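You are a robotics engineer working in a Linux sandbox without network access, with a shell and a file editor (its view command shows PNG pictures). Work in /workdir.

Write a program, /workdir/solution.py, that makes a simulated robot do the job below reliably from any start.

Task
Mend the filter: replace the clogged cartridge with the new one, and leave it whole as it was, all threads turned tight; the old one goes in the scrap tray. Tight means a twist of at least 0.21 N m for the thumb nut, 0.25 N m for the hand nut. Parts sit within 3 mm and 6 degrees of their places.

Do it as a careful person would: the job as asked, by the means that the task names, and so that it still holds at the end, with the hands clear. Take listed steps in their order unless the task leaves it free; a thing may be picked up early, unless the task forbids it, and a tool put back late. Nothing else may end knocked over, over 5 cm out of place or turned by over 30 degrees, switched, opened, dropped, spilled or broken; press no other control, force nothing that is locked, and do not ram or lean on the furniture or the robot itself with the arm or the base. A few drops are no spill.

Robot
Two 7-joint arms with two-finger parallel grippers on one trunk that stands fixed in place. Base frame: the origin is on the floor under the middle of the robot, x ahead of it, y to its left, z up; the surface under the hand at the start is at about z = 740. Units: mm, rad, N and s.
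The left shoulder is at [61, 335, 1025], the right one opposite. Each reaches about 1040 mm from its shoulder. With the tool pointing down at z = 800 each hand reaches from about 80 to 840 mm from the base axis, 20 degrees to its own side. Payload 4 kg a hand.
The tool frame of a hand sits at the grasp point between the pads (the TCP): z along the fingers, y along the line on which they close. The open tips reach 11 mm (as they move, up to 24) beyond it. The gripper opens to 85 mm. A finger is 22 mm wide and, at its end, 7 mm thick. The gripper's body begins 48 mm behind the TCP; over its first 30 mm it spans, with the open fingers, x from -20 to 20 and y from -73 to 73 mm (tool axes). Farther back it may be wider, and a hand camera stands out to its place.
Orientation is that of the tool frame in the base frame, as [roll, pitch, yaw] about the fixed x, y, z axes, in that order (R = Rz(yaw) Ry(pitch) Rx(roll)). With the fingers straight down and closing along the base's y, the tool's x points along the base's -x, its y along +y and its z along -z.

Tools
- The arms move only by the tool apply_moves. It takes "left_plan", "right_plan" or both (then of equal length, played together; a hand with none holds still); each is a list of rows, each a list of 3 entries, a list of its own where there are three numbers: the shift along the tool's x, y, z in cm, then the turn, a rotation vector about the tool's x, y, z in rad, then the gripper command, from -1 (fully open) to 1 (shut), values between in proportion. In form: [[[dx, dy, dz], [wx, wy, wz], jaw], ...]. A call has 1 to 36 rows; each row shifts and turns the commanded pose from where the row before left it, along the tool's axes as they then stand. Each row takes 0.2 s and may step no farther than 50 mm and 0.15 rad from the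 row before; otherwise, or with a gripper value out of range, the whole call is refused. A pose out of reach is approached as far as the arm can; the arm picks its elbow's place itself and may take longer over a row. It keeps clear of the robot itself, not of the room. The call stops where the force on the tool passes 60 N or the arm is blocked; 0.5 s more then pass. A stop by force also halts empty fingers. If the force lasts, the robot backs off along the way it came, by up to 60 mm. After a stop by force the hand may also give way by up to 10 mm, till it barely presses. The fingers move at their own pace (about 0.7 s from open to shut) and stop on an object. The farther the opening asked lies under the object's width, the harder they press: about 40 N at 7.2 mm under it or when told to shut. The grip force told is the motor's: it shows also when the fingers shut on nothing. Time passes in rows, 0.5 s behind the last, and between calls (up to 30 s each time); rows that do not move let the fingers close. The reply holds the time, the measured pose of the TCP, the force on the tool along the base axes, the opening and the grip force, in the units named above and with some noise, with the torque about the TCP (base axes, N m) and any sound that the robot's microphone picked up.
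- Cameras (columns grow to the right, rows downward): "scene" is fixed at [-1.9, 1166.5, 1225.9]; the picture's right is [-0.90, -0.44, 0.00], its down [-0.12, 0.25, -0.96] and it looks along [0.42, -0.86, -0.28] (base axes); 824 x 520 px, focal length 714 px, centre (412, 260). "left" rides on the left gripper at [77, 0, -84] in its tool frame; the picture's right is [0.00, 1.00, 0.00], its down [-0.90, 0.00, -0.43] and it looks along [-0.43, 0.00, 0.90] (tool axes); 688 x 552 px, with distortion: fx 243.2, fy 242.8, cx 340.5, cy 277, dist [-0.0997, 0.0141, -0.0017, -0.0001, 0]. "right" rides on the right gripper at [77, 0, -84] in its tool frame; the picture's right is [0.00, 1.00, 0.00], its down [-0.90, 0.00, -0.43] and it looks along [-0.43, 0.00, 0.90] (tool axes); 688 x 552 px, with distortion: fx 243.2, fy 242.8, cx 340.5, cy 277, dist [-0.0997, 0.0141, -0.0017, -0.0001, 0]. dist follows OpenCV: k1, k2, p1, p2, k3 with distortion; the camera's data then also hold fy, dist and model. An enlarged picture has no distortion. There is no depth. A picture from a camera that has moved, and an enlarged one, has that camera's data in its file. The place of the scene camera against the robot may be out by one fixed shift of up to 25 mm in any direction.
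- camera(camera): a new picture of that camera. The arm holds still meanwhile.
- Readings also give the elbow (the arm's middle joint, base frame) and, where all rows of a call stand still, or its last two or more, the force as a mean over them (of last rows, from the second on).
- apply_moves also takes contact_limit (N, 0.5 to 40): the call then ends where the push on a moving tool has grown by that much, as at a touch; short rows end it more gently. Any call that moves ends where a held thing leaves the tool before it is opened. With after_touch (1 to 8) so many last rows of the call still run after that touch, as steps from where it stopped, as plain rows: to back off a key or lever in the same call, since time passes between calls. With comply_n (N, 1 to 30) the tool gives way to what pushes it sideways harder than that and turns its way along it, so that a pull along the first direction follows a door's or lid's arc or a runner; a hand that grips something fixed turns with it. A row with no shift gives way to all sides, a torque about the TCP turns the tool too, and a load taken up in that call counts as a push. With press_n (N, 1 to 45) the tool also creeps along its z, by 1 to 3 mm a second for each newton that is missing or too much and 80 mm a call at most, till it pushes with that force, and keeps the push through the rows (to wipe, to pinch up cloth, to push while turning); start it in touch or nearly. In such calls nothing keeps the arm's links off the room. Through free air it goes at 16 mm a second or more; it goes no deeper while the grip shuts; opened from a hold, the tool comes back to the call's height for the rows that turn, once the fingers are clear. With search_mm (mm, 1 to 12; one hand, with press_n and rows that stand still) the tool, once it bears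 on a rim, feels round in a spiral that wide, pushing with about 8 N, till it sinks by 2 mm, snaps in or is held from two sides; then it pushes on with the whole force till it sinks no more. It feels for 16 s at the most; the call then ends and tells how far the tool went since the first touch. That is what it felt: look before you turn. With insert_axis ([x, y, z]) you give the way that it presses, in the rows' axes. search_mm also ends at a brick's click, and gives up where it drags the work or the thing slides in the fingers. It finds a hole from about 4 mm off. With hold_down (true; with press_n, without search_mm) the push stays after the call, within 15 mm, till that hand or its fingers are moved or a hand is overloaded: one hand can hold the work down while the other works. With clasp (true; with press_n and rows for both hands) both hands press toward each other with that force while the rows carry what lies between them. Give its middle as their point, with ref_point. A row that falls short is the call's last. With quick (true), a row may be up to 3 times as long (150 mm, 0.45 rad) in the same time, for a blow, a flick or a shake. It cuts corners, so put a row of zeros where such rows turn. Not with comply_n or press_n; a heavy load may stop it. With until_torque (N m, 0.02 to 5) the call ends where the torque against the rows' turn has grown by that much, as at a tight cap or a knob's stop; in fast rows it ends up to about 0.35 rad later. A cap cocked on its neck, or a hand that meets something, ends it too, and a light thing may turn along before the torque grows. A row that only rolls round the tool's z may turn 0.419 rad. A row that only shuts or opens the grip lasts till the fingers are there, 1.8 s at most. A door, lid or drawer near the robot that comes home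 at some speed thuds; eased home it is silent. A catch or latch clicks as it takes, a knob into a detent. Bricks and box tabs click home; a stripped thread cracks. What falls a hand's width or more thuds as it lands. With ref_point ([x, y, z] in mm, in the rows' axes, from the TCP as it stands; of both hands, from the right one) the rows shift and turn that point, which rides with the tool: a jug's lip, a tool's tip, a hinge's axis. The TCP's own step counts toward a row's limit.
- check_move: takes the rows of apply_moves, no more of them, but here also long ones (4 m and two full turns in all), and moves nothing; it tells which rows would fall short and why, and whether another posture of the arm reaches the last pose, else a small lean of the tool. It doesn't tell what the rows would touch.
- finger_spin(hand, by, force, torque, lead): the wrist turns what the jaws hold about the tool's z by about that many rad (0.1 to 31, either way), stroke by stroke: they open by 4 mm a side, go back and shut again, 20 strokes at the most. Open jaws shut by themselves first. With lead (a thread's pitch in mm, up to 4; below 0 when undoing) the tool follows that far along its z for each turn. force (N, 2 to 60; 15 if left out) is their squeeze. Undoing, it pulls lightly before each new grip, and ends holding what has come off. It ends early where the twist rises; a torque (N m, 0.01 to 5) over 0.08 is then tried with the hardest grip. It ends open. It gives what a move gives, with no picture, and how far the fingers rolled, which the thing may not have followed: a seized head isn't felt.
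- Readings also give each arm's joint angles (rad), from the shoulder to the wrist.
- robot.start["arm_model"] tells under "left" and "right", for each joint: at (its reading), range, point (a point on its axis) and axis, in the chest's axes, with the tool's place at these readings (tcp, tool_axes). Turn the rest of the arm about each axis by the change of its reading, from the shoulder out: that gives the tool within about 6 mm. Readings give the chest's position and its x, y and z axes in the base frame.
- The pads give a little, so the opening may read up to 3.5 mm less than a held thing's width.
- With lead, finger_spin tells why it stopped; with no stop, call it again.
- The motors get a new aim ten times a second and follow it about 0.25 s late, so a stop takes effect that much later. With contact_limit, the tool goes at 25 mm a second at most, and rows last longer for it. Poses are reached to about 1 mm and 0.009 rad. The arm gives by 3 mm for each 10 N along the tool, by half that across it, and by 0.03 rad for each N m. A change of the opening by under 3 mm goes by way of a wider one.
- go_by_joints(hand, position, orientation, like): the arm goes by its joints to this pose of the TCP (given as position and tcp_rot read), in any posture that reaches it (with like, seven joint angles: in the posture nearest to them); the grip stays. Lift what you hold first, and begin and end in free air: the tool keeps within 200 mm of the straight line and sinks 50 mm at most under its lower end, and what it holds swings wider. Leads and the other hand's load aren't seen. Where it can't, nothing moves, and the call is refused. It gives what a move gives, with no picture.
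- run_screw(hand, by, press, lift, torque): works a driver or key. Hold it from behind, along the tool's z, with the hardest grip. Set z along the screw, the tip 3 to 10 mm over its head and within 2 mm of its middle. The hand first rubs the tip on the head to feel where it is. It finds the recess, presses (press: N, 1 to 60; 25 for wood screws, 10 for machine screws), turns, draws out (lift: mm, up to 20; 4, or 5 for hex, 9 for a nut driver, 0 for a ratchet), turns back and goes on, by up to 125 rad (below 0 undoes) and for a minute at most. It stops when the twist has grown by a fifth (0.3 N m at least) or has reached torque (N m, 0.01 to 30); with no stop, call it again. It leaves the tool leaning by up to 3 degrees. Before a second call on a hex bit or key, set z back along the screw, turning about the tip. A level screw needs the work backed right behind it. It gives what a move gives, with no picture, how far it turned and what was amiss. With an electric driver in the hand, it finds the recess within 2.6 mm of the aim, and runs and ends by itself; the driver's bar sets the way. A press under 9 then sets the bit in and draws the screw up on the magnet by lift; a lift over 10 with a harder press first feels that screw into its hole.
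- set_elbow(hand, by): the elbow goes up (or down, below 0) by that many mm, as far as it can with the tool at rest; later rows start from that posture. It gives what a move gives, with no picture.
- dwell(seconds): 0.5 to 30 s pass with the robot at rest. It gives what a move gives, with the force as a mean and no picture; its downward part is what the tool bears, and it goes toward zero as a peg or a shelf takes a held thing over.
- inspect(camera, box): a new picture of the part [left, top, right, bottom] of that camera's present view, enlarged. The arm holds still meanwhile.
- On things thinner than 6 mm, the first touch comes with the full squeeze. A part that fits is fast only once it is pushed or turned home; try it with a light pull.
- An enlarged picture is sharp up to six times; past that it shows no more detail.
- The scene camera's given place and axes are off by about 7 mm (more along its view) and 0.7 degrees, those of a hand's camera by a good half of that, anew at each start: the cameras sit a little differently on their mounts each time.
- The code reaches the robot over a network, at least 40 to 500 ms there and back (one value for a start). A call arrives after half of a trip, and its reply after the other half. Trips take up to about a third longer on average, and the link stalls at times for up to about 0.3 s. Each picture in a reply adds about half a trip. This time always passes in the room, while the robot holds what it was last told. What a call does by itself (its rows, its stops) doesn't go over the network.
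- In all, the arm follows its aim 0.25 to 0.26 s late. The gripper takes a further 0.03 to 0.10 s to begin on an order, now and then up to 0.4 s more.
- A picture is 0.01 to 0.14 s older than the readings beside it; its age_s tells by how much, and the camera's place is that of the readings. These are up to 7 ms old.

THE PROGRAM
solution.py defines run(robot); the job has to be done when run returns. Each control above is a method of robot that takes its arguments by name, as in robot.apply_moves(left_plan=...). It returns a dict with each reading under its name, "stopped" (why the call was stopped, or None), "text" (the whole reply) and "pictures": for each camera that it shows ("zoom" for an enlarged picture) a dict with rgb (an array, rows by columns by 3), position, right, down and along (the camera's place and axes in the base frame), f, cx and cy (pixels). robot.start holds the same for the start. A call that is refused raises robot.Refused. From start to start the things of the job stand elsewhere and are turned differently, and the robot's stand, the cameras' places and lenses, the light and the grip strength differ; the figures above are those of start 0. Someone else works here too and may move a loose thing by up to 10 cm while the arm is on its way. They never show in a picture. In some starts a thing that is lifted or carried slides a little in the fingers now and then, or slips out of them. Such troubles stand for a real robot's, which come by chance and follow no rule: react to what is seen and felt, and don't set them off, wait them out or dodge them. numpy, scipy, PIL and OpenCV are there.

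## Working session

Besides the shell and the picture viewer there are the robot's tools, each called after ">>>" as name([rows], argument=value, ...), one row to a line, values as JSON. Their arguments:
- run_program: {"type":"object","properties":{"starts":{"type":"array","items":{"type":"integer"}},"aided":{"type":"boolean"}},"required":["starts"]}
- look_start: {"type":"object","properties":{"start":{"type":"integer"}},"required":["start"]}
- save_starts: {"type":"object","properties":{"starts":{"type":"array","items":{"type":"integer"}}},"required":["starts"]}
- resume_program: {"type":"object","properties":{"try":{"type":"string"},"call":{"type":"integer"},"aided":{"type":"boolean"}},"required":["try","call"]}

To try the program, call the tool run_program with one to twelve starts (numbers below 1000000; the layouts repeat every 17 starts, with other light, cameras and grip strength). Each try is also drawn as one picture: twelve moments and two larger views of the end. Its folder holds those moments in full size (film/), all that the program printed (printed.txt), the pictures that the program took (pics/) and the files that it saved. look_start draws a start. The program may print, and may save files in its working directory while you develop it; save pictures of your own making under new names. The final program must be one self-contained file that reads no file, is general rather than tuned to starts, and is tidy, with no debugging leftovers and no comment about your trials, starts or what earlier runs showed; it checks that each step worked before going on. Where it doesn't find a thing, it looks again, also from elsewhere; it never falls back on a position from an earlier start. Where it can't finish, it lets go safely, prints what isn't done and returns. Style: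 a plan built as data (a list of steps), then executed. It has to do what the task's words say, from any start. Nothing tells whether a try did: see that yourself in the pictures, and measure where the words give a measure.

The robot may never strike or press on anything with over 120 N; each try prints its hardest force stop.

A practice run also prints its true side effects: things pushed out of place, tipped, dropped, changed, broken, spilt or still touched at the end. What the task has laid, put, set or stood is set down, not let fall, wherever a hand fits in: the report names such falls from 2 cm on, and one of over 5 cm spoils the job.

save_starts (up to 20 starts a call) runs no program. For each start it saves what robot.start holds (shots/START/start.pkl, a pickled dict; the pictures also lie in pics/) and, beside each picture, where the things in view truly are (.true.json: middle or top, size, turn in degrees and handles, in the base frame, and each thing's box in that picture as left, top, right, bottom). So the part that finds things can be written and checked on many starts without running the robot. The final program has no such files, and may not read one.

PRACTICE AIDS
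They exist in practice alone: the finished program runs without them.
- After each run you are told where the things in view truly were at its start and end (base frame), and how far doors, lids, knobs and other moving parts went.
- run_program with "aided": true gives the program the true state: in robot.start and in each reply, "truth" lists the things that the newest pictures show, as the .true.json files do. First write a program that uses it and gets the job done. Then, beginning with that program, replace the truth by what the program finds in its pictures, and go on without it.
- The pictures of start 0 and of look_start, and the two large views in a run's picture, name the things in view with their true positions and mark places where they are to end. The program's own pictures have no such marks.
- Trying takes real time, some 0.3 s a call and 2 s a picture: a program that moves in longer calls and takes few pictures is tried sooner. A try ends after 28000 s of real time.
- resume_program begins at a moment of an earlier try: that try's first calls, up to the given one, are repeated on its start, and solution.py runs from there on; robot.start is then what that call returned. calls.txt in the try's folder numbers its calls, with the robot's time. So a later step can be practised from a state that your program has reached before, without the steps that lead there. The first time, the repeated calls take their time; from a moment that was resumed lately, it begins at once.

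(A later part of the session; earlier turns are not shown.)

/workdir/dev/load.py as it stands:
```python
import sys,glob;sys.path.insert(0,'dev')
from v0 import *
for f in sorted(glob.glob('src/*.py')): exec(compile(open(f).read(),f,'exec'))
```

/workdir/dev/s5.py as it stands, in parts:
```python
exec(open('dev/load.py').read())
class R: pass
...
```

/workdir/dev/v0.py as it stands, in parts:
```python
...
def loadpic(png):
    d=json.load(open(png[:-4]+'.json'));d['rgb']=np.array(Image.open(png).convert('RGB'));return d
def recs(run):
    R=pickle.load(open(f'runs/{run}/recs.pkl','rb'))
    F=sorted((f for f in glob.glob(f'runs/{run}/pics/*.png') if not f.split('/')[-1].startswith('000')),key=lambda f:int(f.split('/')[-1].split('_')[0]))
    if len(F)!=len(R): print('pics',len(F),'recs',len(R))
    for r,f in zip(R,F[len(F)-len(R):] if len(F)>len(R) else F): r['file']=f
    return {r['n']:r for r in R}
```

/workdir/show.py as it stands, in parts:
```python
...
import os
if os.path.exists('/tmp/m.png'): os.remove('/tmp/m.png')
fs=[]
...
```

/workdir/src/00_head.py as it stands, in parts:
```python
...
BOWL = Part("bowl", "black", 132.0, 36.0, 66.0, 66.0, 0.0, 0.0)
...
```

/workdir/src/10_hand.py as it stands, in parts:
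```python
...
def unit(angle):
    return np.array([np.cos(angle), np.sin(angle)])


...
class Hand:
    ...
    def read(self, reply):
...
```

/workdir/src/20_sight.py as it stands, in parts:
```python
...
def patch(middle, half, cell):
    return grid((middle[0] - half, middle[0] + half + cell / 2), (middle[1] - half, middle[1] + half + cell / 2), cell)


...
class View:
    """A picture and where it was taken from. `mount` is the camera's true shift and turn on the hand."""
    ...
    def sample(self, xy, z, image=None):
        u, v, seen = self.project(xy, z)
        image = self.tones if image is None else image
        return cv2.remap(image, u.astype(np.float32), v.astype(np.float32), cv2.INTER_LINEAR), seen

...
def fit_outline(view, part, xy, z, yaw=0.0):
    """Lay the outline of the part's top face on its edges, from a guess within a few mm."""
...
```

>>> run_program(starts=[2,4,7,17,18,20,22,23,25,27,30,33], aided=true)

```text
start 2: the program ran to its end; ended at 1021 s after 566 calls; force stops 0; side effects: rf bar is still touched; picture: runs/016_start2/film.png
truly, at the start (base frame, mm): filter head middle [609.0, 56.0, 827.0], turned -82.0 degrees; new cartridge middle [426.0, 284.0, 778.0], turned 105.0 degrees; carbon cartridge middle [614.0, 20.0, 804.0], turned -82.0 degrees; clamp bar middle [609.0, 56.0, 841.0], turned -82.0 degrees; filter cover middle [609.0, 56.0, 829.0], turned -82.0 degrees; sealing washer middle [609.0, 56.0, 898.0], turned -82.0 degrees; thumb nut middle [609.0, 56.0, 854.0], turned -82.0 degrees; hand nut middle [609.0, 56.0, 913.0], turned -82.0 degrees; clogged cartridge middle [604.0, 91.0, 804.0], turned -82.0 degrees; scrap top [533.0, -257.0, 744.0], turned -104.0 degrees; scrap tray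 middle [533.0, -257.0, 757.0], turned -104.0 degrees
truly, at the end (base frame, mm): filter head middle [609.0, 56.0, 827.0], turned -82.0 degrees; new cartridge middle [604.0, 91.0, 804.0], turned 87.0 degrees; carbon cartridge middle [614.0, 20.0, 804.0], turned -82.0 degrees; clamp bar middle [610.0, 58.0, 925.0], turned 98.0 degrees; filter cover middle [556.0, 411.0, 803.0], turned -82.0 degrees; sealing washer middle [620.0, 254.0, 745.0], turned -82.0 degrees; thumb nut middle [462.0, -69.0, 748.0], turned 11.0 degrees; hand nut middle [540.0, 241.0, 750.0], turned 52.0 degrees; clogged cartridge middle [525.0, -219.0, 782.0], turned -59.0 degrees; scrap top [533.0, -257.0, 744.0], turned -104.0 degrees; scrap tray middle [533.0, -257.0, 757.0], turned -104.0 degrees; filter leaflet middle [775.0, 415.0, 873.0], turned -79.0 degrees
put_on: the clamp bar has slid in the fingers
put_on: the filter is not to be seen
put_on: the clamp bar has slid in the fingers
not done: put_on clamp bar

start 4: the program ran to its end; ended at 670 s after 367 calls; force stops 0; side effects: none; picture: runs/016_start4/film.png
truly, at the start (base frame, mm): filter head middle [355.0, 171.0, 827.0], turned -55.0 degrees; new cartridge middle [232.0, 365.0, 778.0], turned 11.0 degrees; carbon cartridge middle [375.0, 142.0, 804.0], turned -55.0 degrees; clamp bar middle [355.0, 171.0, 841.0], turned -55.0 degrees; filter cover middle [355.0, 171.0, 829.0], turned -55.0 degrees; sealing washer middle [355.0, 171.0, 898.0], turned -55.0 degrees; thumb nut middle [355.0, 171.0, 854.0], turned -55.0 degrees; hand nut middle [355.0, 171.0, 913.0], turned -55.0 degrees; clogged cartridge middle [334.0, 201.0, 804.0], turned -55.0 degrees; scrap top [395.0, -134.0,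 744.0], turned -100.0 degrees; scrap tray middle [395.0, -134.0, 757.0], turned -100.0 degrees; filter leaflet middle [683.0, 290.0, 873.0], turned -78.0 degrees
truly, at the end (base frame, mm): filter head middle [355.0, 171.0, 827.0], turned -55.0 degrees; new cartridge middle [232.0, 365.0, 778.0], turned 11.0 degrees; carbon cartridge middle [375.0, 142.0, 804.0], turned -55.0 degrees; filter cover middle [444.0, 378.0, 803.0], turned -56.0 degrees; sealing washer middle [557.0, 585.0, 745.0], turned -55.0 degrees; thumb nut middle [479.0, 554.0, 748.0], turned 114.0 degrees; hand nut middle [507.0, 31.0, 750.0], turned 45.0 degrees; clogged cartridge middle [334.0, 201.0, 804.0], turned -55.0 degrees; scrap top [395.0, -134.0, 744.0], turned -100.0 degrees; scrap tray middle [395.0, -134.0, 757.0], turned -100.0 degrees
scrap: the filter is not to be seen
scrap: the filter is not to be seen
scrap: the filter is not to be seen
not done: scrap clogged cartridge

start 7: the program ran to its end; ended at 1531 s after 749 calls; force stops 0; side effects: none; picture: runs/016_start7/film.png
truly, at the start (base frame, mm): filter head middle [489.0, 239.0, 827.0], turned -87.0 degrees; new cartridge middle [275.0, 337.0, 778.0], turned -170.0 degrees; carbon cartridge middle [490.0, 203.0, 804.0], turned -87.0 degrees; clamp bar middle [489.0, 239.0, 841.0], turned -87.0 degrees; filter cover middle [489.0, 239.0, 829.0], turned -87.0 degrees; sealing washer middle [489.0, 239.0, 898.0], turned -87.0 degrees; thumb nut middle [489.0, 239.0, 854.0], turned -87.0 degrees; hand nut middle [489.0, 239.0, 913.0], turned -87.0 degrees; clogged cartridge middle [487.0, 275.0, 804.0], turned -87.0 degrees; scrap top [385.0, -52.0, 744.0], turned -100.0 degrees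; scrap tray middle [385.0, -52.0, 757.0], turned -100.0 degrees; filter leaflet middle [628.0, 614.0, 873.0], turned -77.0 degrees
truly, at the end (base frame, mm): filter head middle [489.0, 239.0, 827.0], turned -87.0 degrees; new cartridge middle [488.0, 275.0, 804.0], turned -115.0 degrees; carbon cartridge middle [491.0, 203.0, 804.0], turned -87.0 degrees; clamp bar middle [490.0, 239.0, 841.0], turned -87.0 degrees; filter cover middle [490.0, 239.0, 829.0], turned -85.0 degrees; sealing washer middle [489.0, 239.0, 898.0], turned -87.0 degrees; thumb nut middle [489.0, 239.0, 854.0], turned -27.0 degrees; hand nut middle [489.0, 239.0, 913.0], turned -48.0 degrees; clogged cartridge middle [388.0, -53.0, 782.0], turned -92.0 degrees; scrap top [385.0, -52.0, 744.0], turned -100.0 degrees; scrap tray middle [385.0, -52.0, 757.0], turned -100.0 degrees
scrap: the filter is not to be seen
put_on: the filter is not to be seen

start 17: the program ran to its end; ended at 1517 s after 716 calls; force stops 0; side effects: none; picture: runs/016_start17/film.png
truly, at the start (base frame, mm): filter head middle [454.0, 168.0, 827.0], turned -106.0 degrees; new cartridge middle [441.0, 406.0, 778.0], turned 110.0 degrees; carbon cartridge middle [444.0, 133.0, 804.0], turned -106.0 degrees; clamp bar middle [454.0, 168.0, 841.0], turned -106.0 degrees; filter cover middle [454.0, 168.0, 829.0], turned -106.0 degrees; sealing washer middle [454.0, 168.0, 898.0], turned -106.0 degrees; thumb nut middle [454.0, 168.0, 854.0], turned -106.0 degrees; hand nut middle [454.0, 168.0, 913.0], turned -106.0 degrees; clogged cartridge middle [464.0, 202.0, 804.0], turned -106.0 degrees; scrap top [508.0, -101.0, 744.0], turned -82.0 degrees; scrap tray middle [508.0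, -101.0, 757.0], turned -82.0 degrees; filter leaflet middle [750.0, 246.0, 873.0], turned -95.0 degrees
truly, at the end (base frame, mm): filter head middle [454.0, 167.0, 827.0], turned -106.0 degrees; new cartridge middle [465.0, 202.0, 804.0], turned 79.0 degrees; carbon cartridge middle [444.0, 133.0, 804.0], turned -106.0 degrees; clamp bar middle [454.0, 168.0, 841.0], turned 73.0 degrees; filter cover middle [455.0, 167.0, 829.0], turned -106.0 degrees; sealing washer middle [454.0, 168.0, 898.0], turned -106.0 degrees; thumb nut middle [454.0, 167.0, 854.0], turned -13.0 degrees; hand nut middle [454.0, 167.0, 913.0], turned 7.0 degrees; clogged cartridge middle [510.0, -103.0, 782.0], turned -106.0 degrees; scrap top [508.0, -101.0, 744.0], turned -82.0 degrees; filter leaflet middle [750.0, 246.0, 873.0], turned -95.0 degrees; scrap tray middle [508.0, -101.0, 757.0], turned -82.0 degrees
put_on: the filter is not to be seen
screw_on: the fingers did not close on the thumb nut

start 18: the program ran to its end; ended at 1002 s after 501 calls; force stops 0; side effects: rf sediment is still touched; picture: runs/016_start18/film.png
truly, at the start (base frame, mm): filter head middle [411.0, 195.0, 827.0], turned -40.0 degrees; new cartridge middle [466.0, 420.0, 778.0], turned 25.0 degrees; carbon cartridge middle [439.0, 172.0, 804.0], turned -40.0 degrees; clamp bar middle [411.0, 195.0, 841.0], turned -40.0 degrees; filter cover middle [411.0, 195.0, 829.0], turned -40.0 degrees; sealing washer middle [411.0, 195.0, 898.0], turned -40.0 degrees; thumb nut middle [411.0, 195.0, 854.0], turned -40.0 degrees; hand nut middle [411.0, 195.0, 913.0], turned -40.0 degrees; clogged cartridge middle [384.0, 218.0, 804.0], turned -40.0 degrees; scrap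 top [431.0, -91.0, 744.0], turned -88.0 degrees; filter leaflet middle [714.0, 438.0, 873.0], turned -91.0 degrees; scrap tray middle [431.0, -91.0, 757.0], turned -88.0 degrees
truly, at the end (base frame, mm): filter head middle [411.0, 195.0, 827.0], turned -40.0 degrees; new cartridge middle [383.0, 219.0, 952.0], turned 17.0 degrees; carbon cartridge middle [439.0, 172.0, 804.0], turned -40.0 degrees; clamp bar middle [367.0, 779.0, 745.0], turned -1.0 degrees; filter cover middle [361.0, 567.0, 803.0], turned -40.0 degrees; sealing washer middle [592.0, 109.0, 745.0], turned -40.0 degrees; thumb nut middle [359.0, 399.0, 748.0], turned 85.0 degrees; hand nut middle [518.0, 658.0, 750.0], turned 93.0 degrees; clogged cartridge middle [432.0, -91.0, 782.0], turned -40.0 degrees; scrap top [431.0, -91.0, 744.0], turned -88.0 degrees; scrap tray middle [431.0, -91.0, 757.0], turned -88.0 degrees; filter leaflet middle [714.0, 438.0, 873.0], turned -91.0 degrees
scrap: the filter is not to be seen
put_on: the filter is not to be seen
put_on: the filter is not to be seen
put_on: the new cartridge has slid in the fingers
not done: put_on new cartridge

start 20: the program ran to its end; ended at 971 s after 472 calls; force stops 0; side effects: none; picture: runs/016_start20/film.png
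truly, at the start (base frame, mm): filter head middle [392.0, 188.0, 827.0], turned -100.0 degrees; new cartridge middle [290.0, 35.0, 778.0], turned -161.0 degrees; carbon cartridge middle [386.0, 153.0, 804.0], turned -100.0 degrees; clamp bar middle [392.0, 188.0, 841.0], turned -100.0 degrees; filter cover middle [392.0, 188.0, 829.0], turned -100.0 degrees; sealing washer middle [392.0, 188.0, 898.0], turned -100.0 degrees; thumb nut middle [392.0, 188.0, 854.0], turned -100.0 degrees; hand nut middle [392.0, 188.0, 913.0], turned -100.0 degrees; clogged cartridge middle [398.0, 223.0, 804.0], turned -100.0 degrees; scrap top [327.0, -161.0, 744.0], turned -103.0 degrees; scrap tray middle [327.0, -161.0, 757.0], turned -103.0 degrees; filter leaflet middle [689.0, 433.0, 873.0], turned -90.0 degrees
truly, at the end (base frame, mm): filter head middle [392.0, 188.0, 827.0], turned -100.0 degrees; new cartridge middle [398.0, 223.0, 804.0], turned -138.0 degrees; carbon cartridge middle [386.0, 153.0, 804.0], turned -100.0 degrees; clamp bar middle [460.0, 604.0, 745.0], turned 34.0 degrees; filter cover middle [382.0, 405.0, 803.0], turned -100.0 degrees; sealing washer middle [454.0, -15.0, 745.0], turned -100.0 degrees; thumb nut middle [535.0, 31.0, 748.0], turned -91.0 degrees; hand nut middle [570.0, 115.0, 750.0], turned 20.0 degrees; clogged cartridge middle [329.0, -162.0, 782.0], turned -100.0 degrees; scrap top [327.0, -161.0, 744.0], turned -103.0 degrees; scrap tray middle [327.0, -161.0, 757.0], turned -103.0 degrees
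put_on: the filter is not to be seen
put_on: the filter is not to be seen
put_on: the filter is not to be seen
not done: put_on clamp bar

start 22: the program ran to its end; ended at 1200 s after 620 calls; force stops 0; side effects: none; picture: runs/016_start22/film.png
truly, at the start (base frame, mm): filter head middle [587.0, 100.0, 827.0], turned -113.0 degrees; new cartridge middle [538.0, 294.0, 778.0], turned 116.0 degrees; carbon cartridge middle [572.0, 67.0, 804.0], turned -113.0 degrees; clamp bar middle [587.0, 100.0, 841.0], turned -113.0 degrees; filter cover middle [587.0, 100.0, 829.0], turned -113.0 degrees; sealing washer middle [587.0, 100.0, 898.0], turned -113.0 degrees; thumb nut middle [587.0, 100.0, 854.0], turned -113.0 degrees; hand nut middle [587.0, 100.0, 913.0], turned -113.0 degrees; clogged cartridge middle [601.0, 133.0, 804.0], turned -113.0 degrees; scrap top [538.0, -248.0, 744.0], turned -55.0 degrees; scrap tray middle [538.0, -248.0, 757.0], turned -55.0 degrees
truly, at the end (base frame, mm): filter head middle [586.0, 100.0, 827.0], turned -113.0 degrees; new cartridge middle [600.0, 134.0, 804.0], turned 108.0 degrees; carbon cartridge middle [572.0, 67.0, 804.0], turned -113.0 degrees; clamp bar middle [586.0, 101.0, 841.0], turned 68.0 degrees; filter cover middle [587.0, 101.0, 829.0], turned -113.0 degrees; thumb nut middle [586.0, 100.0, 854.0], turned -10.0 degrees; hand nut middle [586.0, 100.0, 913.0], turned -117.0 degrees; clogged cartridge middle [517.0, -223.0, 782.0], turned -50.0 degrees; scrap top [538.0, -248.0, 744.0], turned -55.0 degrees

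start 23: the program ran to its end; ended at 927 s after 526 calls; force stops 0; side effects: none; picture: runs/016_start23/film.png
truly, at the start (base frame, mm): filter head middle [406.0, 129.0, 827.0], turned -52.0 degrees; new cartridge middle [298.0, 337.0, 778.0], turned -105.0 degrees; carbon cartridge middle [428.0, 101.0, 804.0], turned -52.0 degrees; clamp bar middle [406.0, 129.0, 841.0], turned -52.0 degrees; filter cover middle [406.0, 129.0, 829.0], turned -52.0 degrees; sealing washer middle [406.0, 129.0, 898.0], turned -52.0 degrees; thumb nut middle [406.0, 129.0, 854.0], turned -52.0 degrees; hand nut middle [406.0, 129.0, 913.0], turned -52.0 degrees; clogged cartridge middle [383.0, 157.0, 804.0], turned -52.0 degrees; scrap top [374.0, -139.0, 744.0], turned -75.0 degrees; scrap tray middle [374.0, -139.0, 757.0], turned -75.0 degrees; filter leaflet middle [728.0, 445.0, 873.0], turned -92.0 degrees
truly, at the end (base frame, mm): filter head middle [406.0, 129.0, 827.0], turned -52.0 degrees; new cartridge middle [384.0, 157.0, 804.0], turned -73.0 degrees; carbon cartridge middle [428.0, 101.0, 804.0], turned -52.0 degrees; clamp bar middle [379.0, 485.0, 745.0], turned -31.0 degrees; filter cover middle [511.0, 313.0, 803.0], turned -51.0 degrees; sealing washer middle [610.0, 146.0, 745.0], turned -51.0 degrees; thumb nut middle [455.0, 575.0, 748.0], turned 77.0 degrees; hand nut middle [503.0, 498.0, 750.0], turned 78.0 degrees; clogged cartridge middle [376.0, -139.0, 782.0], turned -52.0 degrees; scrap top [374.0, -139.0, 744.0], turned -75.0 degrees; scrap tray middle [374.0, -139.0, 757.0], turned -75.0 degrees
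put_on: the filter is not to be seen
put_on: the filter is not to be seen
put_on: the filter is not to be seen
not done: put_on clamp bar

start 25: the program ran to its end; ended at 1191 s after 636 calls; force stops 0; side effects: none; picture: runs/016_start25/film.png
truly, at the start (base frame, mm): filter head middle [522.0, 125.0, 827.0], turned -131.0 degrees; new cartridge middle [476.0, 337.0, 778.0], turned 99.0 degrees; carbon cartridge middle [498.0, 98.0, 804.0], turned -131.0 degrees; clamp bar middle [522.0, 125.0, 841.0], turned -131.0 degrees; filter cover middle [522.0, 125.0, 829.0], turned -131.0 degrees; sealing washer middle [522.0, 125.0, 898.0], turned -131.0 degrees; thumb nut middle [522.0, 125.0, 854.0], turned -131.0 degrees; hand nut middle [522.0, 125.0, 913.0], turned -131.0 degrees; clogged cartridge middle [546.0, 152.0, 804.0], turned -131.0 degrees; scrap top [578.0, -160.0, 744.0], turned -117.0 degrees; scrap tray middle [578.0, -160.0, 757.0], turned -117.0 degrees; filter leaflet middle [783.0, 247.0, 873.0], turned -85.0 degrees
truly, at the end (base frame, mm): filter head middle [522.0, 125.0, 827.0], turned -131.0 degrees; new cartridge middle [546.0, 152.0, 804.0], turned 161.0 degrees; carbon cartridge middle [498.0, 98.0, 804.0], turned -131.0 degrees; clamp bar middle [522.0, 125.0, 841.0], turned -132.0 degrees; filter cover middle [522.0, 124.0, 829.0], turned -132.0 degrees; sealing washer middle [522.0, 124.0, 898.0], turned -131.0 degrees; thumb nut middle [522.0, 125.0, 854.0], turned -23.0 degrees; hand nut middle [522.0, 125.0, 913.0], turned -19.0 degrees; clogged cartridge middle [573.0, -155.0, 782.0], turned -131.0 degrees; scrap top [578.0, -160.0, 744.0], turned -117.0 degrees; filter leaflet middle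 [783.0, 247.0, 873.0], turned -85.0 degrees; scrap tray middle [578.0, -160.0, 757.0], turned -117.0 degrees
put_on: the fingers did not close on the filter cover

start 27: the program ran to its end; ended at 789 s after 384 calls; force stops 0; side effects: none; picture: runs/016_start27/film.png
truly, at the start (base frame, mm): filter head middle [440.0, 91.0, 827.0], turned -115.0 degrees; new cartridge middle [366.0, 284.0, 778.0], turned -59.0 degrees; carbon cartridge middle [425.0, 58.0, 804.0], turned -115.0 degrees; clamp bar middle [440.0, 91.0, 841.0], turned -115.0 degrees; filter cover middle [440.0, 91.0, 829.0], turned -115.0 degrees; sealing washer middle [440.0, 91.0, 898.0], turned -115.0 degrees; thumb nut middle [440.0, 91.0, 854.0], turned -115.0 degrees; hand nut middle [440.0, 91.0, 913.0], turned -115.0 degrees; clogged cartridge middle [455.0, 124.0, 804.0], turned -115.0 degrees; scrap top [518.0, -169.0, 744.0], turned -81.0 degrees; scrap tray middle [518.0, -169.0, 757.0], turned -81.0 degrees; filter leaflet middle [691.0, 492.0, 873.0], turned -71.0 degrees
truly, at the end (base frame, mm): filter head middle [440.0, 91.0, 827.0], turned -115.0 degrees; new cartridge middle [366.0, 284.0, 778.0], turned -59.0 degrees; carbon cartridge middle [425.0, 58.0, 804.0], turned -115.0 degrees; clamp bar middle [363.0, 588.0, 745.0], turned -3.0 degrees; filter cover middle [488.0, 417.0, 803.0], turned -114.0 degrees; thumb nut middle [566.0, 255.0, 748.0], turned -25.0 degrees; hand nut middle [348.0, -96.0, 750.0], turned -76.0 degrees; clogged cartridge middle [520.0, -170.0, 782.0], turned -115.0 degrees; scrap top [518.0, -169.0, 744.0], turned -81.0 degrees; scrap tray middle [518.0, -169.0, 757.0], turned -81.0 degrees
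put_on: the filter is not to be seen
put_on: the filter is not to be seen
put_on: the filter is not to be seen
not done: put_on new cartridge

start 30: the program ran to its end; ended at 658 s after 364 calls; force stops 0; side effects: none; picture: runs/016_start30/film.png
truly, at the start (base frame, mm): filter head middle [498.0, 30.0, 827.0], turned -64.0 degrees; new cartridge middle [464.0, 273.0, 778.0], turned 20.0 degrees; carbon cartridge middle [514.0, -2.0, 804.0], turned -64.0 degrees; clamp bar middle [498.0, 30.0, 841.0], turned -64.0 degrees; filter cover middle [498.0, 30.0, 829.0], turned -64.0 degrees; sealing washer middle [498.0, 30.0, 898.0], turned -64.0 degrees; thumb nut middle [498.0, 30.0, 854.0], turned -64.0 degrees; hand nut middle [498.0, 30.0, 913.0], turned -64.0 degrees; clogged cartridge middle [482.0, 62.0, 804.0], turned -64.0 degrees; scrap top [511.0, -230.0, 744.0], turned -108.0 degrees; scrap tray middle [511.0, -230.0, 757.0], turned -108.0 degrees
truly, at the end (base frame, mm): filter head middle [498.0, 30.0, 827.0], turned -64.0 degrees; new cartridge middle [464.0, 273.0, 778.0], turned 20.0 degrees; carbon cartridge middle [514.0, -2.0, 804.0], turned -64.0 degrees; filter cover middle [617.0, 367.0, 803.0], turned -63.0 degrees; thumb nut middle [569.0, 538.0, 748.0], turned 66.0 degrees; hand nut middle [612.0, 188.0, 750.0], turned 62.0 degrees; clogged cartridge middle [482.0, 62.0, 804.0], turned -64.0 degrees; scrap top [511.0, -230.0, 744.0], turned -108.0 degrees; scrap tray middle [511.0, -230.0, 757.0], turned -108.0 degrees
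scrap: the filter is not to be seen
scrap: the filter is not to be seen
scrap: the filter is not to be seen
not done: scrap clogged cartridge

start 33: the program ran to its end; ended at 854 s after 410 calls; force stops 0; side effects: none; picture: runs/016_start33/film.png
truly, at the start (base frame, mm): filter head middle [424.0, 146.0, 827.0], turned -103.0 degrees; new cartridge middle [382.0, 417.0, 778.0], turned 54.0 degrees; carbon cartridge middle [416.0, 111.0, 804.0], turned -103.0 degrees; clamp bar middle [424.0, 146.0, 841.0], turned -103.0 degrees; filter cover middle [424.0, 146.0, 829.0], turned -103.0 degrees; sealing washer middle [424.0, 146.0, 898.0], turned -103.0 degrees; thumb nut middle [424.0, 146.0, 854.0], turned -103.0 degrees; hand nut middle [424.0, 146.0, 913.0], turned -103.0 degrees; clogged cartridge middle [432.0, 181.0, 804.0], turned -103.0 degrees; scrap top [358.0, -100.0, 744.0], turned -59.0 degrees; scrap tray middle [358.0, -100.0, 757.0], turned -59.0 degrees; filter leaflet middle [676.0, 549.0, 873.0], turned -107.0 degrees
truly, at the end (base frame, mm): filter head middle [424.0, 146.0, 827.0], turned -103.0 degrees; new cartridge middle [382.0, 417.0, 778.0], turned 54.0 degrees; carbon cartridge middle [416.0, 111.0, 804.0], turned -103.0 degrees; filter cover middle [456.0, 584.0, 803.0], turned -103.0 degrees; sealing washer middle [503.0, -42.0, 745.0], turned -103.0 degrees; thumb nut middle [605.0, 148.0, 748.0], turned 21.0 degrees; hand nut middle [622.0, 233.0, 750.0], turned 35.0 degrees; clogged cartridge middle [361.0, -102.0, 782.0], turned -94.0 degrees; scrap top [358.0, -100.0, 744.0], turned -59.0 degrees; scrap tray middle [358.0, -100.0, 757.0], turned -59.0 degrees
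put_on: the filter is not to be seen
put_on: the filter is not to be seen
put_on: the filter is not to be seen
not done: put_on new cartridge
```

```bash
cd /workdir; cat > ev.py <<'EOF'
import sys,glob,re
pat=sys.argv[2] if len(sys.argv)>2 else r'TROUBLE|LOST|heard|felt in|low elbow|spot taken|stopped:|Error'
for f in sorted(glob.glob(f'runs/{sys.argv[1]}*/log.txt')):
    out=[l.rstrip()[:int(sys.argv[3]) if len(sys.argv)>3 else 150] for l in open(f) if re.search(pat,l) and 'tighten' not in l.split()[1:2] or ('tighten' in pat and 'tighten' in l)]
    print('==',f.split('/')[1]); print('\n'.join(out)) if out else 0
EOF
python3 ev.py 016 'TROUBLE(?!.*filter is not)|LOST|heard|felt in|low elbow|spot taken|stopped:|Error'; cat runs/016*/log.txt | grep "see bowl" | awk '{print $4=="NONE"?"NONE":"ok"}' | sort | uniq -c;  cat runs/016*/log.txt | grep "see bowl" | grep -v NONE | head -8;  cat runs/016*/log.txt | grep "see carbon" | awk '{print $5=="NONE"?"NONE":"ok"}' | sort | uniq -c; cat runs/016*/log.txt | grep "caps" | head
```

```text
== 016_start17
[931/473]    stopped: stopped in row 1 (left hand): it sank and bears again, or is held from two
[931/473] felt in 0.5 [ 8.08 31.84] [-1.4   1.32  6.32] stopped in row 1 (left hand): it sank and bears again, or is held from two
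[969/496] TROUBLE the fingers did not close on the thumb nut
[1206/583]    stopped: the twist at the wrist rose to the torque asked for
[1297/636]    stopped: stopped in row 1 (left hand): it sank and bears again, or is held from two
[1297/636] felt in -0.8999999999999773 [-0.3   0.67] [-1.41  0.39  5.37] stopped in row 1 (left hand): it sank and bears again, or is held from two
[1507/708]    stopped: the twist at the wrist rose to the torque asked for
== 016_start18
[1002/501] TROUBLE the new cartridge has slid in the fingers
== 016_start2
[656/287]    low elbow [317.9, 52.3, 1214.4]
[660/288]    low elbow [320.4, 50.2, 1200.4]
[790/386] TROUBLE the clamp bar has slid in the fingers
[808/397] LOST clamp bar hand [ 502.6  648.2 1045. ] 215 truth (array([508., 620., 745.]), 0, 99.0)
[1020/566] TROUBLE the clamp bar has slid in the fingers
== 016_start20
== 016_start22
[578/278]    low elbow [304.1, 51.7, 1218.6]
[581/279]    low elbow [311.0, 41.3, 1205.2]
[920/476]    stopped: the twist at the wrist rose to the torque asked for
[1193/612]    stopped: the twist at the wrist rose to the torque asked for
== 016_start23
== 016_start25
[565/281]    low elbow [315.0, 75.8, 1238.6]
[567/282]    low elbow [340.4, 55.8, 1176.3]
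[890/471]    stopped: the twist at the wrist rose to the torque asked for
[915/491] TROUBLE the fingers did not close on the filter cover
[1184/628]    stopped: the twist at the wrist rose to the torque asked for
== 016_start27
[629/261]    low elbow [354.4, 95.1, 1207.2]
[632/262]    low elbow [363.1, 93.9, 1196.2]
== 016_start30
== 016_start33
== 016_start4
== 016_start7
[1219/615]    stopped: the twist at the wrist rose to the torque asked for
[1310/671]    stopped: stopped in row 1 (left hand): it sank and bears again, or is held from two
[1310/671] felt in -0.7000000000000455 [-0.76  0.22] [-1.44  0.32  5.02] stopped in row 1 (left hand): it sank and bears again, or is held from two
[1522/741]    stopped: the twist at the wrist rose to the torque asked for
    570 NONE
     34 ok
[640/276]    see bowl [453.1 166. ] moved [ 4.8 -3.8] err None swell -1.04 share 0.56
[770/370]    see bowl [458.8 164.3] moved [ 3.7 -1.7] err None swell -1.05 share 0.60
[796/391]    see bowl [457.8 165. ] moved [ 2.8 -1. ] err None swell -0.62 share 0.56
[877/446]    see bowl [453.2 166. ] moved [ 4.7 -3.1] err None swell -1.04 share 0.56
[725/308]    see bowl [412.5 196.5] moved [1.1 1.4] err None swell -0.78 share 0.58
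[756/334]    see bowl [412.5 196.7] moved [ 4.4 -7.2] err None swell -0.80 share 0.58
[882/417]    see bowl [412.6 196.6] moved [1.4 1.6] err None swell -0.84 share 0.56
[966/477]    see bowl [412.4 196.8] moved [1.3 1.7] err None swell -0.79 share 0.58
     34 ok
[640/276] caps 255.00000000000003 -0.22628148 0.20909597 [-1.17 -0.79]
[770/370] caps 239.99999999999997 -0.62601936 0.1462931 [ 3.72 -1.66]
[796/391] caps 255.00000000000003 -0.594481 0.44649985 [ 2.76 -1.01]
[877/446] caps 255.00000000000003 -0.24355286 0.09437412 [-1.31 -0.13]
[725/308] caps 315.0 -0.7868481 0.16544841 [1.06 1.38]
[756/334] caps 315.0 -0.7846932 0.16660653 [1.43 1.77]
[882/417] caps 315.0 -0.79282725 0.008091638 [1.44 1.56]
[966/477] caps 315.0 -0.7890408 0.005853241 [1.26 1.73]
[972/483] caps 325.0 -0.6804212 0.03955186 [ 0.61 -2.09]
[628/270] caps 290.0 -0.7042629 0.1333571 [-2.53  0.75]
```

```bash
cd /workdir && grep -B7 "has slid" runs/016_start2/log.txt runs/016_start18/log.txt -h | cut -c1-160; grep -B4 -A4 "did not close" runs/016_start17/log.txt runs/016_start25/log.txt -h | cut -c1-160; grep -h "T held" runs/016*/log.txt | awk '{$1="";print}' | sort | cut -c1-90
```

```text
[760/367]    see carbon cartridge [613.8  20.6] moved [-3.3 -0.1] err [-0.2  0.6] swell -0.14 share 0.91
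[760/368]    see new cartridge [603.6  91.4] moved [-4.3 -0.3] err [-0.4  0.4] swell 0.10 share 1.00
[767/372]    see clamp bar [508.  619.6] moved [-2.  -1.4] err [-0.   0.6] swell -0.02 share 1.00
[773/375]    see clamp bar [507.7 619. ] moved [-0.3 -0.7] err [-0.3 -0. ] swell -0.06 share 1.00
[790/386]    T held clamp bar [ 29.2  -0.2 -22.3] tilt 3 foot -4.3
[790/386]    see clamp bar [604.   64.7] moved [-1.3  6.5] err [-1.   5.7] swell -0.32 share 0.78
[790/386] hold clamp bar [-6.61 -0.38] (-0.32, np.float64(0.78)) 24.2
[790/386] TROUBLE the clamp bar has slid in the fingers
--
[980/541]    see carbon cartridge [614.2  20.7] moved [-7.2 -0.7] err [0.2 0.7] swell 0.04 share 0.88
[980/542]    see new cartridge [603.7  91.5] moved [-6.3 -0. ] err [-0.3  0.5] swell 0.12 share 0.96
[988/546]    see clamp bar [507.1 620.9] moved [ 0.1 -0.1] err [-0.9  0.9] swell -0.02 share 1.00
[996/549]    see clamp bar [506.9 620.6] moved [-0.2 -0.3] err [-1.1  0.6] swell -0.08 share 1.00
[1020/566]    T held clamp bar [ 29.    0.1 -23.3] tilt 4 foot -6.3
[1020/566]    see clamp bar [610.8  50.2] moved [ 0.8 -8.8] err [ 0.8 -7.8] swell -0.45 share 0.74
[1020/566] hold clamp bar [-8.81  0.5 ] (-0.45, np.float64(0.74)) 24.1
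[1020/566] TROUBLE the clamp bar has slid in the fingers
--
[972/483] caps 325.0 -0.6804212 0.03955186 [ 0.61 -2.09]
[972/484]    see carbon cartridge [438.9 172. ] moved [-2.3 -0.4] err [-0.1 -0. ] swell 0.14 share 0.96
[979/488]    see new cartridge [466.2 420.2] moved [-1.8  0.2] err [0.2 0.2] swell 0.02 share 1.00
[986/491]    see new cartridge [466.  420.8] moved [-0.2  0.5] err [-0.   0.8] swell -0.27 share 1.00
[1002/501]    T held new cartridge [  0.7   0.2 -47.3] tilt 0 foot -10.3
[1002/501]    see new cartridge NONE
[1002/501] hold new cartridge None None 34.9
[1002/501] TROUBLE the new cartridge has slid in the fingers
[934/476]    see clamp bar [454.2 167.1] moved [-1.   1.6] err [ 0.2 -0.9] swell -0.05 share 0.87
[934/476] STEP screw_on thumb nut
[947/482]    see thumb nut [402.7 517.7] moved [-5.3  1.7] err [ 1.7 -1.3] swell -0.03 share 1.00
[952/485]    see thumb nut [401.5 518.5] moved [-1.3  0.8] err [ 0.5 -0.5] swell -0.07 share 1.00
[969/496] TROUBLE the fingers did not close on the thumb nut
[969/496] STEP screw_on thumb nut
[979/502]    T thumb nut [360.0, 560.0, 748.0] yaw 13.0 tilt 0
[979/503]    see clamp bar [454.7 167. ] moved [-0.1  0.6] err [ 0.7 -1. ] swell -0.06 share 1.00
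[996/514]    see thumb nut [362.  557.6] moved [-4.   8.6] err [ 2.  -2.4] swell -0.08 share 1.00
--
[893/474]    see thumb nut [522.5 124.5] moved [0.4 0.3] err [ 0.5 -0.5] swell 0.11 share 0.93
[893/474] STEP put_on filter cover
[900/480]    see filter cover [416.5 -66.2] moved [-3.5 -0.2] err [ 0.5 -0.2] swell 0.01 share 1.00
[904/483]    see filter cover [416.5 -66.3] moved [-0.  -0.1] err [ 0.5 -0.3] swell -0.01 share 1.00
[915/491] TROUBLE the fingers did not close on the filter cover
[915/491] STEP put_on filter cover
[923/497]    T filter cover [341.0, -66.0, 803.0] yaw -132.0 tilt 0
[923/498]    see thumb nut [522.9 124.6] moved [0.5 0.1] err [ 0.9 -0.4] swell -0.00 share 0.99
[928/502]    see filter cover [341.1 -67.3] moved [-3.9 -1.3] err [ 0.1 -1.3] swell 0.03 share 1.00
 T held clamp bar [ 28. 0.1 -21.8] tilt 1 foot -0.8
 T held clamp bar [ 29. 0.1 -23.3] tilt 4 foot -6.3
 T held clamp bar [ 29.2 -0.2 -22.3] tilt 3 foot -4.3
 T held clamp bar [ 29.9 -0.4 -21.2] tilt 0 foot -0.2
 T held clamp bar [ 30.1 -0. -21. ] tilt 0 foot 0.0
 T held clamp bar [ 31.8 -0.5 -21.3] tilt 0 foot -0.3
 T held filter cover [ -0.2 0.6 -73.1] tilt 0 foot -2.6
 T held filter cover [ -1.3 -0.4 -69.4] tilt 0 foot 0.1
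 T held filter cover [ 0.7 0.4 -70.3] tilt 0 foot -0.8
 T held filter cover [ 0.9 -0.5 -70.8] tilt 0 foot -1.3
 T held hand nut [ -0.2 0.6 -14.3] tilt 0 foot -0.3
 T held hand nut [ -0.8 -0.2 -14. ] tilt 0 foot 0.0
 T held hand nut [ -1. 0.2 -13.7] tilt 0 foot 0.3
 T held hand nut [ 0.2 0. -13.7] tilt 0 foot 0.3
 T held new cartridge [ -0.5 0.3 -36.9] tilt 0 foot 0.1
 T held new cartridge [ -0.7 0.2 -37.7] tilt 0 foot -0.7
 T held new cartridge [ -0.9 -0.1 -37. ] tilt 0 foot 0.0
 T held new cartridge [ -1. 0.3 -37.6] tilt 0 foot 0.4
 T held new cartridge [ -1.2 0.4 -37. ] tilt 0 foot 1.0
 T held new cartridge [ 0. 0. -37.7] tilt 0 foot -0.7
 T held new cartridge [ 0.4 -0.2 -37.6] tilt 0 foot -0.6
 T held new cartridge [ 0.7 0.2 -47.3] tilt 0 foot -10.3
 T held sealing washer [ -0.1 -0. -20.2] tilt 0 foot 0.3
 T held sealing washer [ 0. 0. -21.2] tilt 1 foot -0.7
 T held sealing washer [ 0.6 0. -19.7] tilt 0 foot 0.8
 T held sealing washer [ 0.6 0.2 -19.5] tilt 1 foot 1.0
 T held thumb nut [ -0.3 0.2 -18. ] tilt 0 foot 0.0
 T held thumb nut [ -0.7 -0.3 -17.9] tilt 1 foot 0.1
 T held thumb nut [ 0.2 0. -18. ] tilt 0 foot 0.0
 T held thumb nut [ 0.2 0.3 -17.9] tilt 0 foot 0.1
```

```bash
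cd /workdir && for d in runs/016*; do echo -n "${d##*_} "; grep -h " lower " $d/log.txt | sed -E 's/.*lower ([a-z]+) [a-z]+ (-?[0-9.]+) .*/\1:\2/' | tr '\n' ' '; echo; done; grep -h "hold " runs/016*/log.txt | cut -d' ' -f3- | sed 's/np.float64//' | sort | cut -c1-60 | paste - - ; grep "clamp bar" runs/016_start2/fine.txt | cut -c1-110 | tail -22
```

```text
start17 hand:-0.8 sealing:0.3 filter:0.5 thumb:-0.5 clamp:0.8 clogged:0.3 new:0.5 clamp:19.6 thumb:-1.5 filter:0.3 sealing:17.5 hand:-0.4 
start18 hand:-0.6 sealing:-0.4 filter:0.4 thumb:-1.0 clamp:0.6 clogged:0.3 
start2 hand:1.0 sealing:-0.2 filter:0.2 thumb:0.5 clamp:0.2 clogged:0.4 new:-0.2 clamp:2.8 
start20 hand:-0.9 sealing:0.3 filter:0.1 thumb:-0.3 clamp:0.2 clogged:0.7 new:-0.9 
start22 hand:-0.9 sealing:-0.1 filter:0.2 thumb:0.6 clamp:-0.3 clogged:1.8 new:0.3 clamp:0.2 thumb:-0.9 filter:-0.1 sealing:0.5 hand:-0.9 
start23 hand:-0.1 sealing:-0.6 filter:0.4 thumb:0.0 clamp:0.1 clogged:-0.1 new:-0.5 new:-0.4 
start25 hand:-0.6 sealing:-1.0 filter:0.3 thumb:-0.9 clamp:0.6 clogged:0.9 new:0.5 clamp:0.1 thumb:-1.5 filter:0.1 sealing:-0.9 hand:-0.1 
start27 hand:-0.3 sealing:-0.1 filter:-0.2 thumb:-0.4 clamp:0.3 clogged:0.5 
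start30 hand:-0.6 sealing:-0.4 filter:-0.1 thumb:-0.7 clamp:0.4 
start33 hand:0.2 sealing:-0.9 filter:0.5 thumb:0.3 clamp:-0.5 clogged:-1.1 
start4 hand:0.6 sealing:-0.2 filter:0.5 thumb:0.1 clamp:-0.6 
start7 hand:-0.5 sealing:0.3 filter:-0.5 thumb:-2.3 clamp:2.3 clogged:0.5 new:0.1 new:-0.1 clamp:1.3 thumb:-1.6 filter:2.9 sealing:17.9 hand:-0.6 
clamp bar [ 0.09 -0.42] (-0.18, (0.78)) 23.9	clamp bar [-1.73 -1.31] (-0.11, (0.91)) 23.9
clamp bar [-2.33 -0.34] (-0.23, (0.8)) 24.0	clamp bar [-6.61 -0.38] (-0.32, (0.78)) 24.2
clamp bar [-8.81  0.5 ] (-0.45, (0.74)) 24.1	clamp bar [0.99 0.27] (-0.13, (0.79)) 24.0
filter cover [ 0.14 -0.17] (-0.4, (0.88)) 43.7	filter cover [ 0.28 -0.01] (-0.05, (0.92)) 43.3
filter cover [ 0.42 -0.31] (0.27, (0.97)) 42.8	filter cover [-2.75 -0.37] (-0.77, (1.0)) 43.3
hand nut [0.22 0.72] (0.07, (0.84)) 37.5	hand nut [0.39 0.28] (-0.11, (0.71)) 37.3
hand nut [0.4  0.21] (0.25, (1.0)) 37.7	hand nut [0.78 0.44] (0.2, (0.9)) 37.6
new cartridge None None 34.9	new cartridge [-0.02  0.8 ] (-0.24, (0.97)) 35.6
new cartridge [-0.52 -0.15] (-0.55, (0.81)) 35.5	new cartridge [-0.55  0.89] (-0.42, (0.86)) 35.4
new cartridge [-0.56  1.05] (-0.35, (0.84)) 35.7	new cartridge [-0.83  0.15] (-0.39, (0.83)) 35.6
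new cartridge [0.21 0.5 ] (-0.43, (0.8)) 35.6	new cartridge [0.61 0.14] (-0.09, (0.69)) 35.2
sealing washer [ 0.28 -0.45] (-0.28, (1.0)) 27.6	sealing washer [ 0.37 -0.77] (-0.23, (0.92)) 27.0
sealing washer [0.98 0.05] (-0.24, (0.93)) 27.9	sealing washer [0.98 0.09] (-0.18, (0.94)) 27.8
thumb nut [-0.17  0.16] (0.05, (0.89)) 30.0	thumb nut [-0.43 -1.14] (0.08, (0.88)) 29.8
thumb nut [0.06 0.68] (-0.02, (0.87)) 29.8	thumb nut [0.83 0.28] (-0.04, (0.86)) 30.7
[598.8/253] clamp bar [612.6, 26.0, 874.7] foot 109 23.8 34.8 [0.2, 0.0, -0.8] 
[600.4/254] clamp bar [612.6, 27.3, 948.2] foot 182 23.8 34.0 [-0.6, 1.0, -1.3] 
[604.4/255] clamp bar [537.4, 626.1, 945.6] foot 180 23.8 34.2 [0.0, -0.5, -0.9] 
[606.2/256] clamp bar [536.5, 629.1, 783.9] foot 18 23.8 34.0 [0.8, 0.8, -1.0] 
[608.3/257] clamp bar [536.6, 627.7, 766.2] foot 0 23.8 34.0 [-1.2, 0.3, 0.7] stopped in row 6 (left hand): th
[783.1/382] clamp bar [535.8, 628.3, 781.8] foot 16 24.2 34.0 [0.6, 0.1, -0.7] 
[785.0/383] clamp bar [535.5, 628.1, 951.8] foot 186 24.2 33.6 [-0.9, -0.3, -0.6] 
[788.6/384] clamp bar [600.9, 87.9, 948.5] foot 182 24.2 34.4 [0.6, 0.3, -0.2] 
[789.8/385] clamp bar [601.0, 87.9, 948.3] foot 182 24.2 34.0 [0.5, -0.2, 0.7] 
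[791.4/387] clamp bar [601.0, 87.9, 948.3] foot 182 24.2 33.5 [-0.2, 0.8, -1.0] 
[795.3/388] clamp bar [501.1, 649.7, 950.4] foot 184 24.2 33.8 [0.3, -0.7, -0.5] 
[797.1/389] clamp bar [501.3, 649.3, 781.9] foot 16 24.2 34.0 [0.4, 1.0, -0.2] 
[799.0/390] clamp bar [501.0, 648.5, 768.8] foot 3 24.2 33.7 [0.3, 0.0, -0.5] stopped in row 5 (left hand): th
[1013.4/562] clamp bar [511.3, 591.6, 780.8] foot 15 24.1 34.0 [-0.3, -0.7, 1.1] 
[1015.2/563] clamp bar [510.8, 590.6, 949.1] foot 183 24.1 33.2 [0.0, 0.1, -0.2] 
[1019.0/564] clamp bar [614.5, 29.0, 948.0] foot 182 24.1 33.0 [0.1, -0.2, -1.2] 
[1020.2/565] clamp bar [614.4, 29.3, 948.3] foot 182 24.1 33.6 [0.6, 0.4, -0.9] 
```

```bash
cd /workdir && python3 - <<'EOF'
exec(open('dev/load.py').read())
import dataclasses
ims=[]
for run in ['016_start4','016_start20','016_start27','016_start33']:
    R=recs(run);rs=[r for r in R.values() if r.get('part')=='bowl']
    r=rs[0];T={t['name']:t for t in r['truth'] if 'centre' in t}
    c=np.array(T['filter head']['centre'][:2])
    v=View(loadpic(r['file']),r['rot'],r['mount'])
    ims.append(v.sample(patch(c,80,0.4),776,v.picture['rgb'])[0])
    rr=np.arange(58,72,0.7);a=np.linspace(0,6.28,60)
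    t,_=v.sample(c+rr[:,None,None]*unit(a).T[None],776)
    print(run,v.picture['f'],np.median(t[...,0],axis=1))
    for face in (62,64,65,66,67):
        f=fit_outline(v,dataclasses.replace(BOWL,face=face),c+[1,1],776)
        print('   ',face,(f.xy-c).round(1),round(face+f.swell,1),round(f.share,2),end='')
    print()
Image.fromarray(np.hstack(ims[:3])).save('/tmp/m.png')
EOF
```

```text
016_start4 924.3 [4.3  4.21 4.12 3.96 3.65 3.2  3.36 3.49 3.51 3.89 4.28 4.46 4.46 4.65 4.96 5.34 5.38 5.39 5.39 5.38]
    62 [-0.4  0.3] 61.0 0.47    64 [-0.4  0.3] 61.0 0.44    65 [-0.4  0.4] 64.3 0.33    66 [-3.5 -1.1] 64.2 0.48    67 [-6.  -0.6] 66.4 0.34
016_start20 954.6 [3.99 3.87 3.68 3.5  3.17 2.97 3.   3.1  3.3  3.85 3.93 4.11 4.33 4.45 4.58 5.08 5.23 5.25 5.26 5.24]
    62 [-0.2  0.7] 60.7 0.7    64 [-0.2  0.7] 61.0 0.72    65 [-2.6  3.5] 64.1 0.43    66 [ 6.  -1.4] 66.0 0.22    67 [-0.3  0.9] 64.3 0.77
016_start27 910.6 [3.86 3.81 3.7  3.62 3.46 3.   3.08 3.12 3.36 3.74 3.94 4.03 4.29 4.46 4.7  5.03 5.18 5.28 5.26 5.19]
    62 [ 0.6 -1.7] 60.6 0.73    64 [ 4.4 -2.8] 63.9 0.47    65 [ 4.4 -2.8] 64.0 0.47    66 [ 0.7 -1.6] 64.3 0.79    67 [4.4 1.4] 67.0 0.3
016_start33 939.9 [4.17 4.1  4.   3.79 3.5  3.04 3.02 3.21 3.43 3.97 4.21 4.33 4.37 4.6  5.04 5.33 5.37 5.38 5.38 5.36]
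    62 [-0.1 -0.6] 61.0 0.61    64 [-0.1 -0.6] 61.0 0.61    65 [ 3.8 -1.5] 64.2 0.39    66 [4.3 1. ] 65.3 0.39    67 [ 0.  -0.7] 64.2 0.89
```

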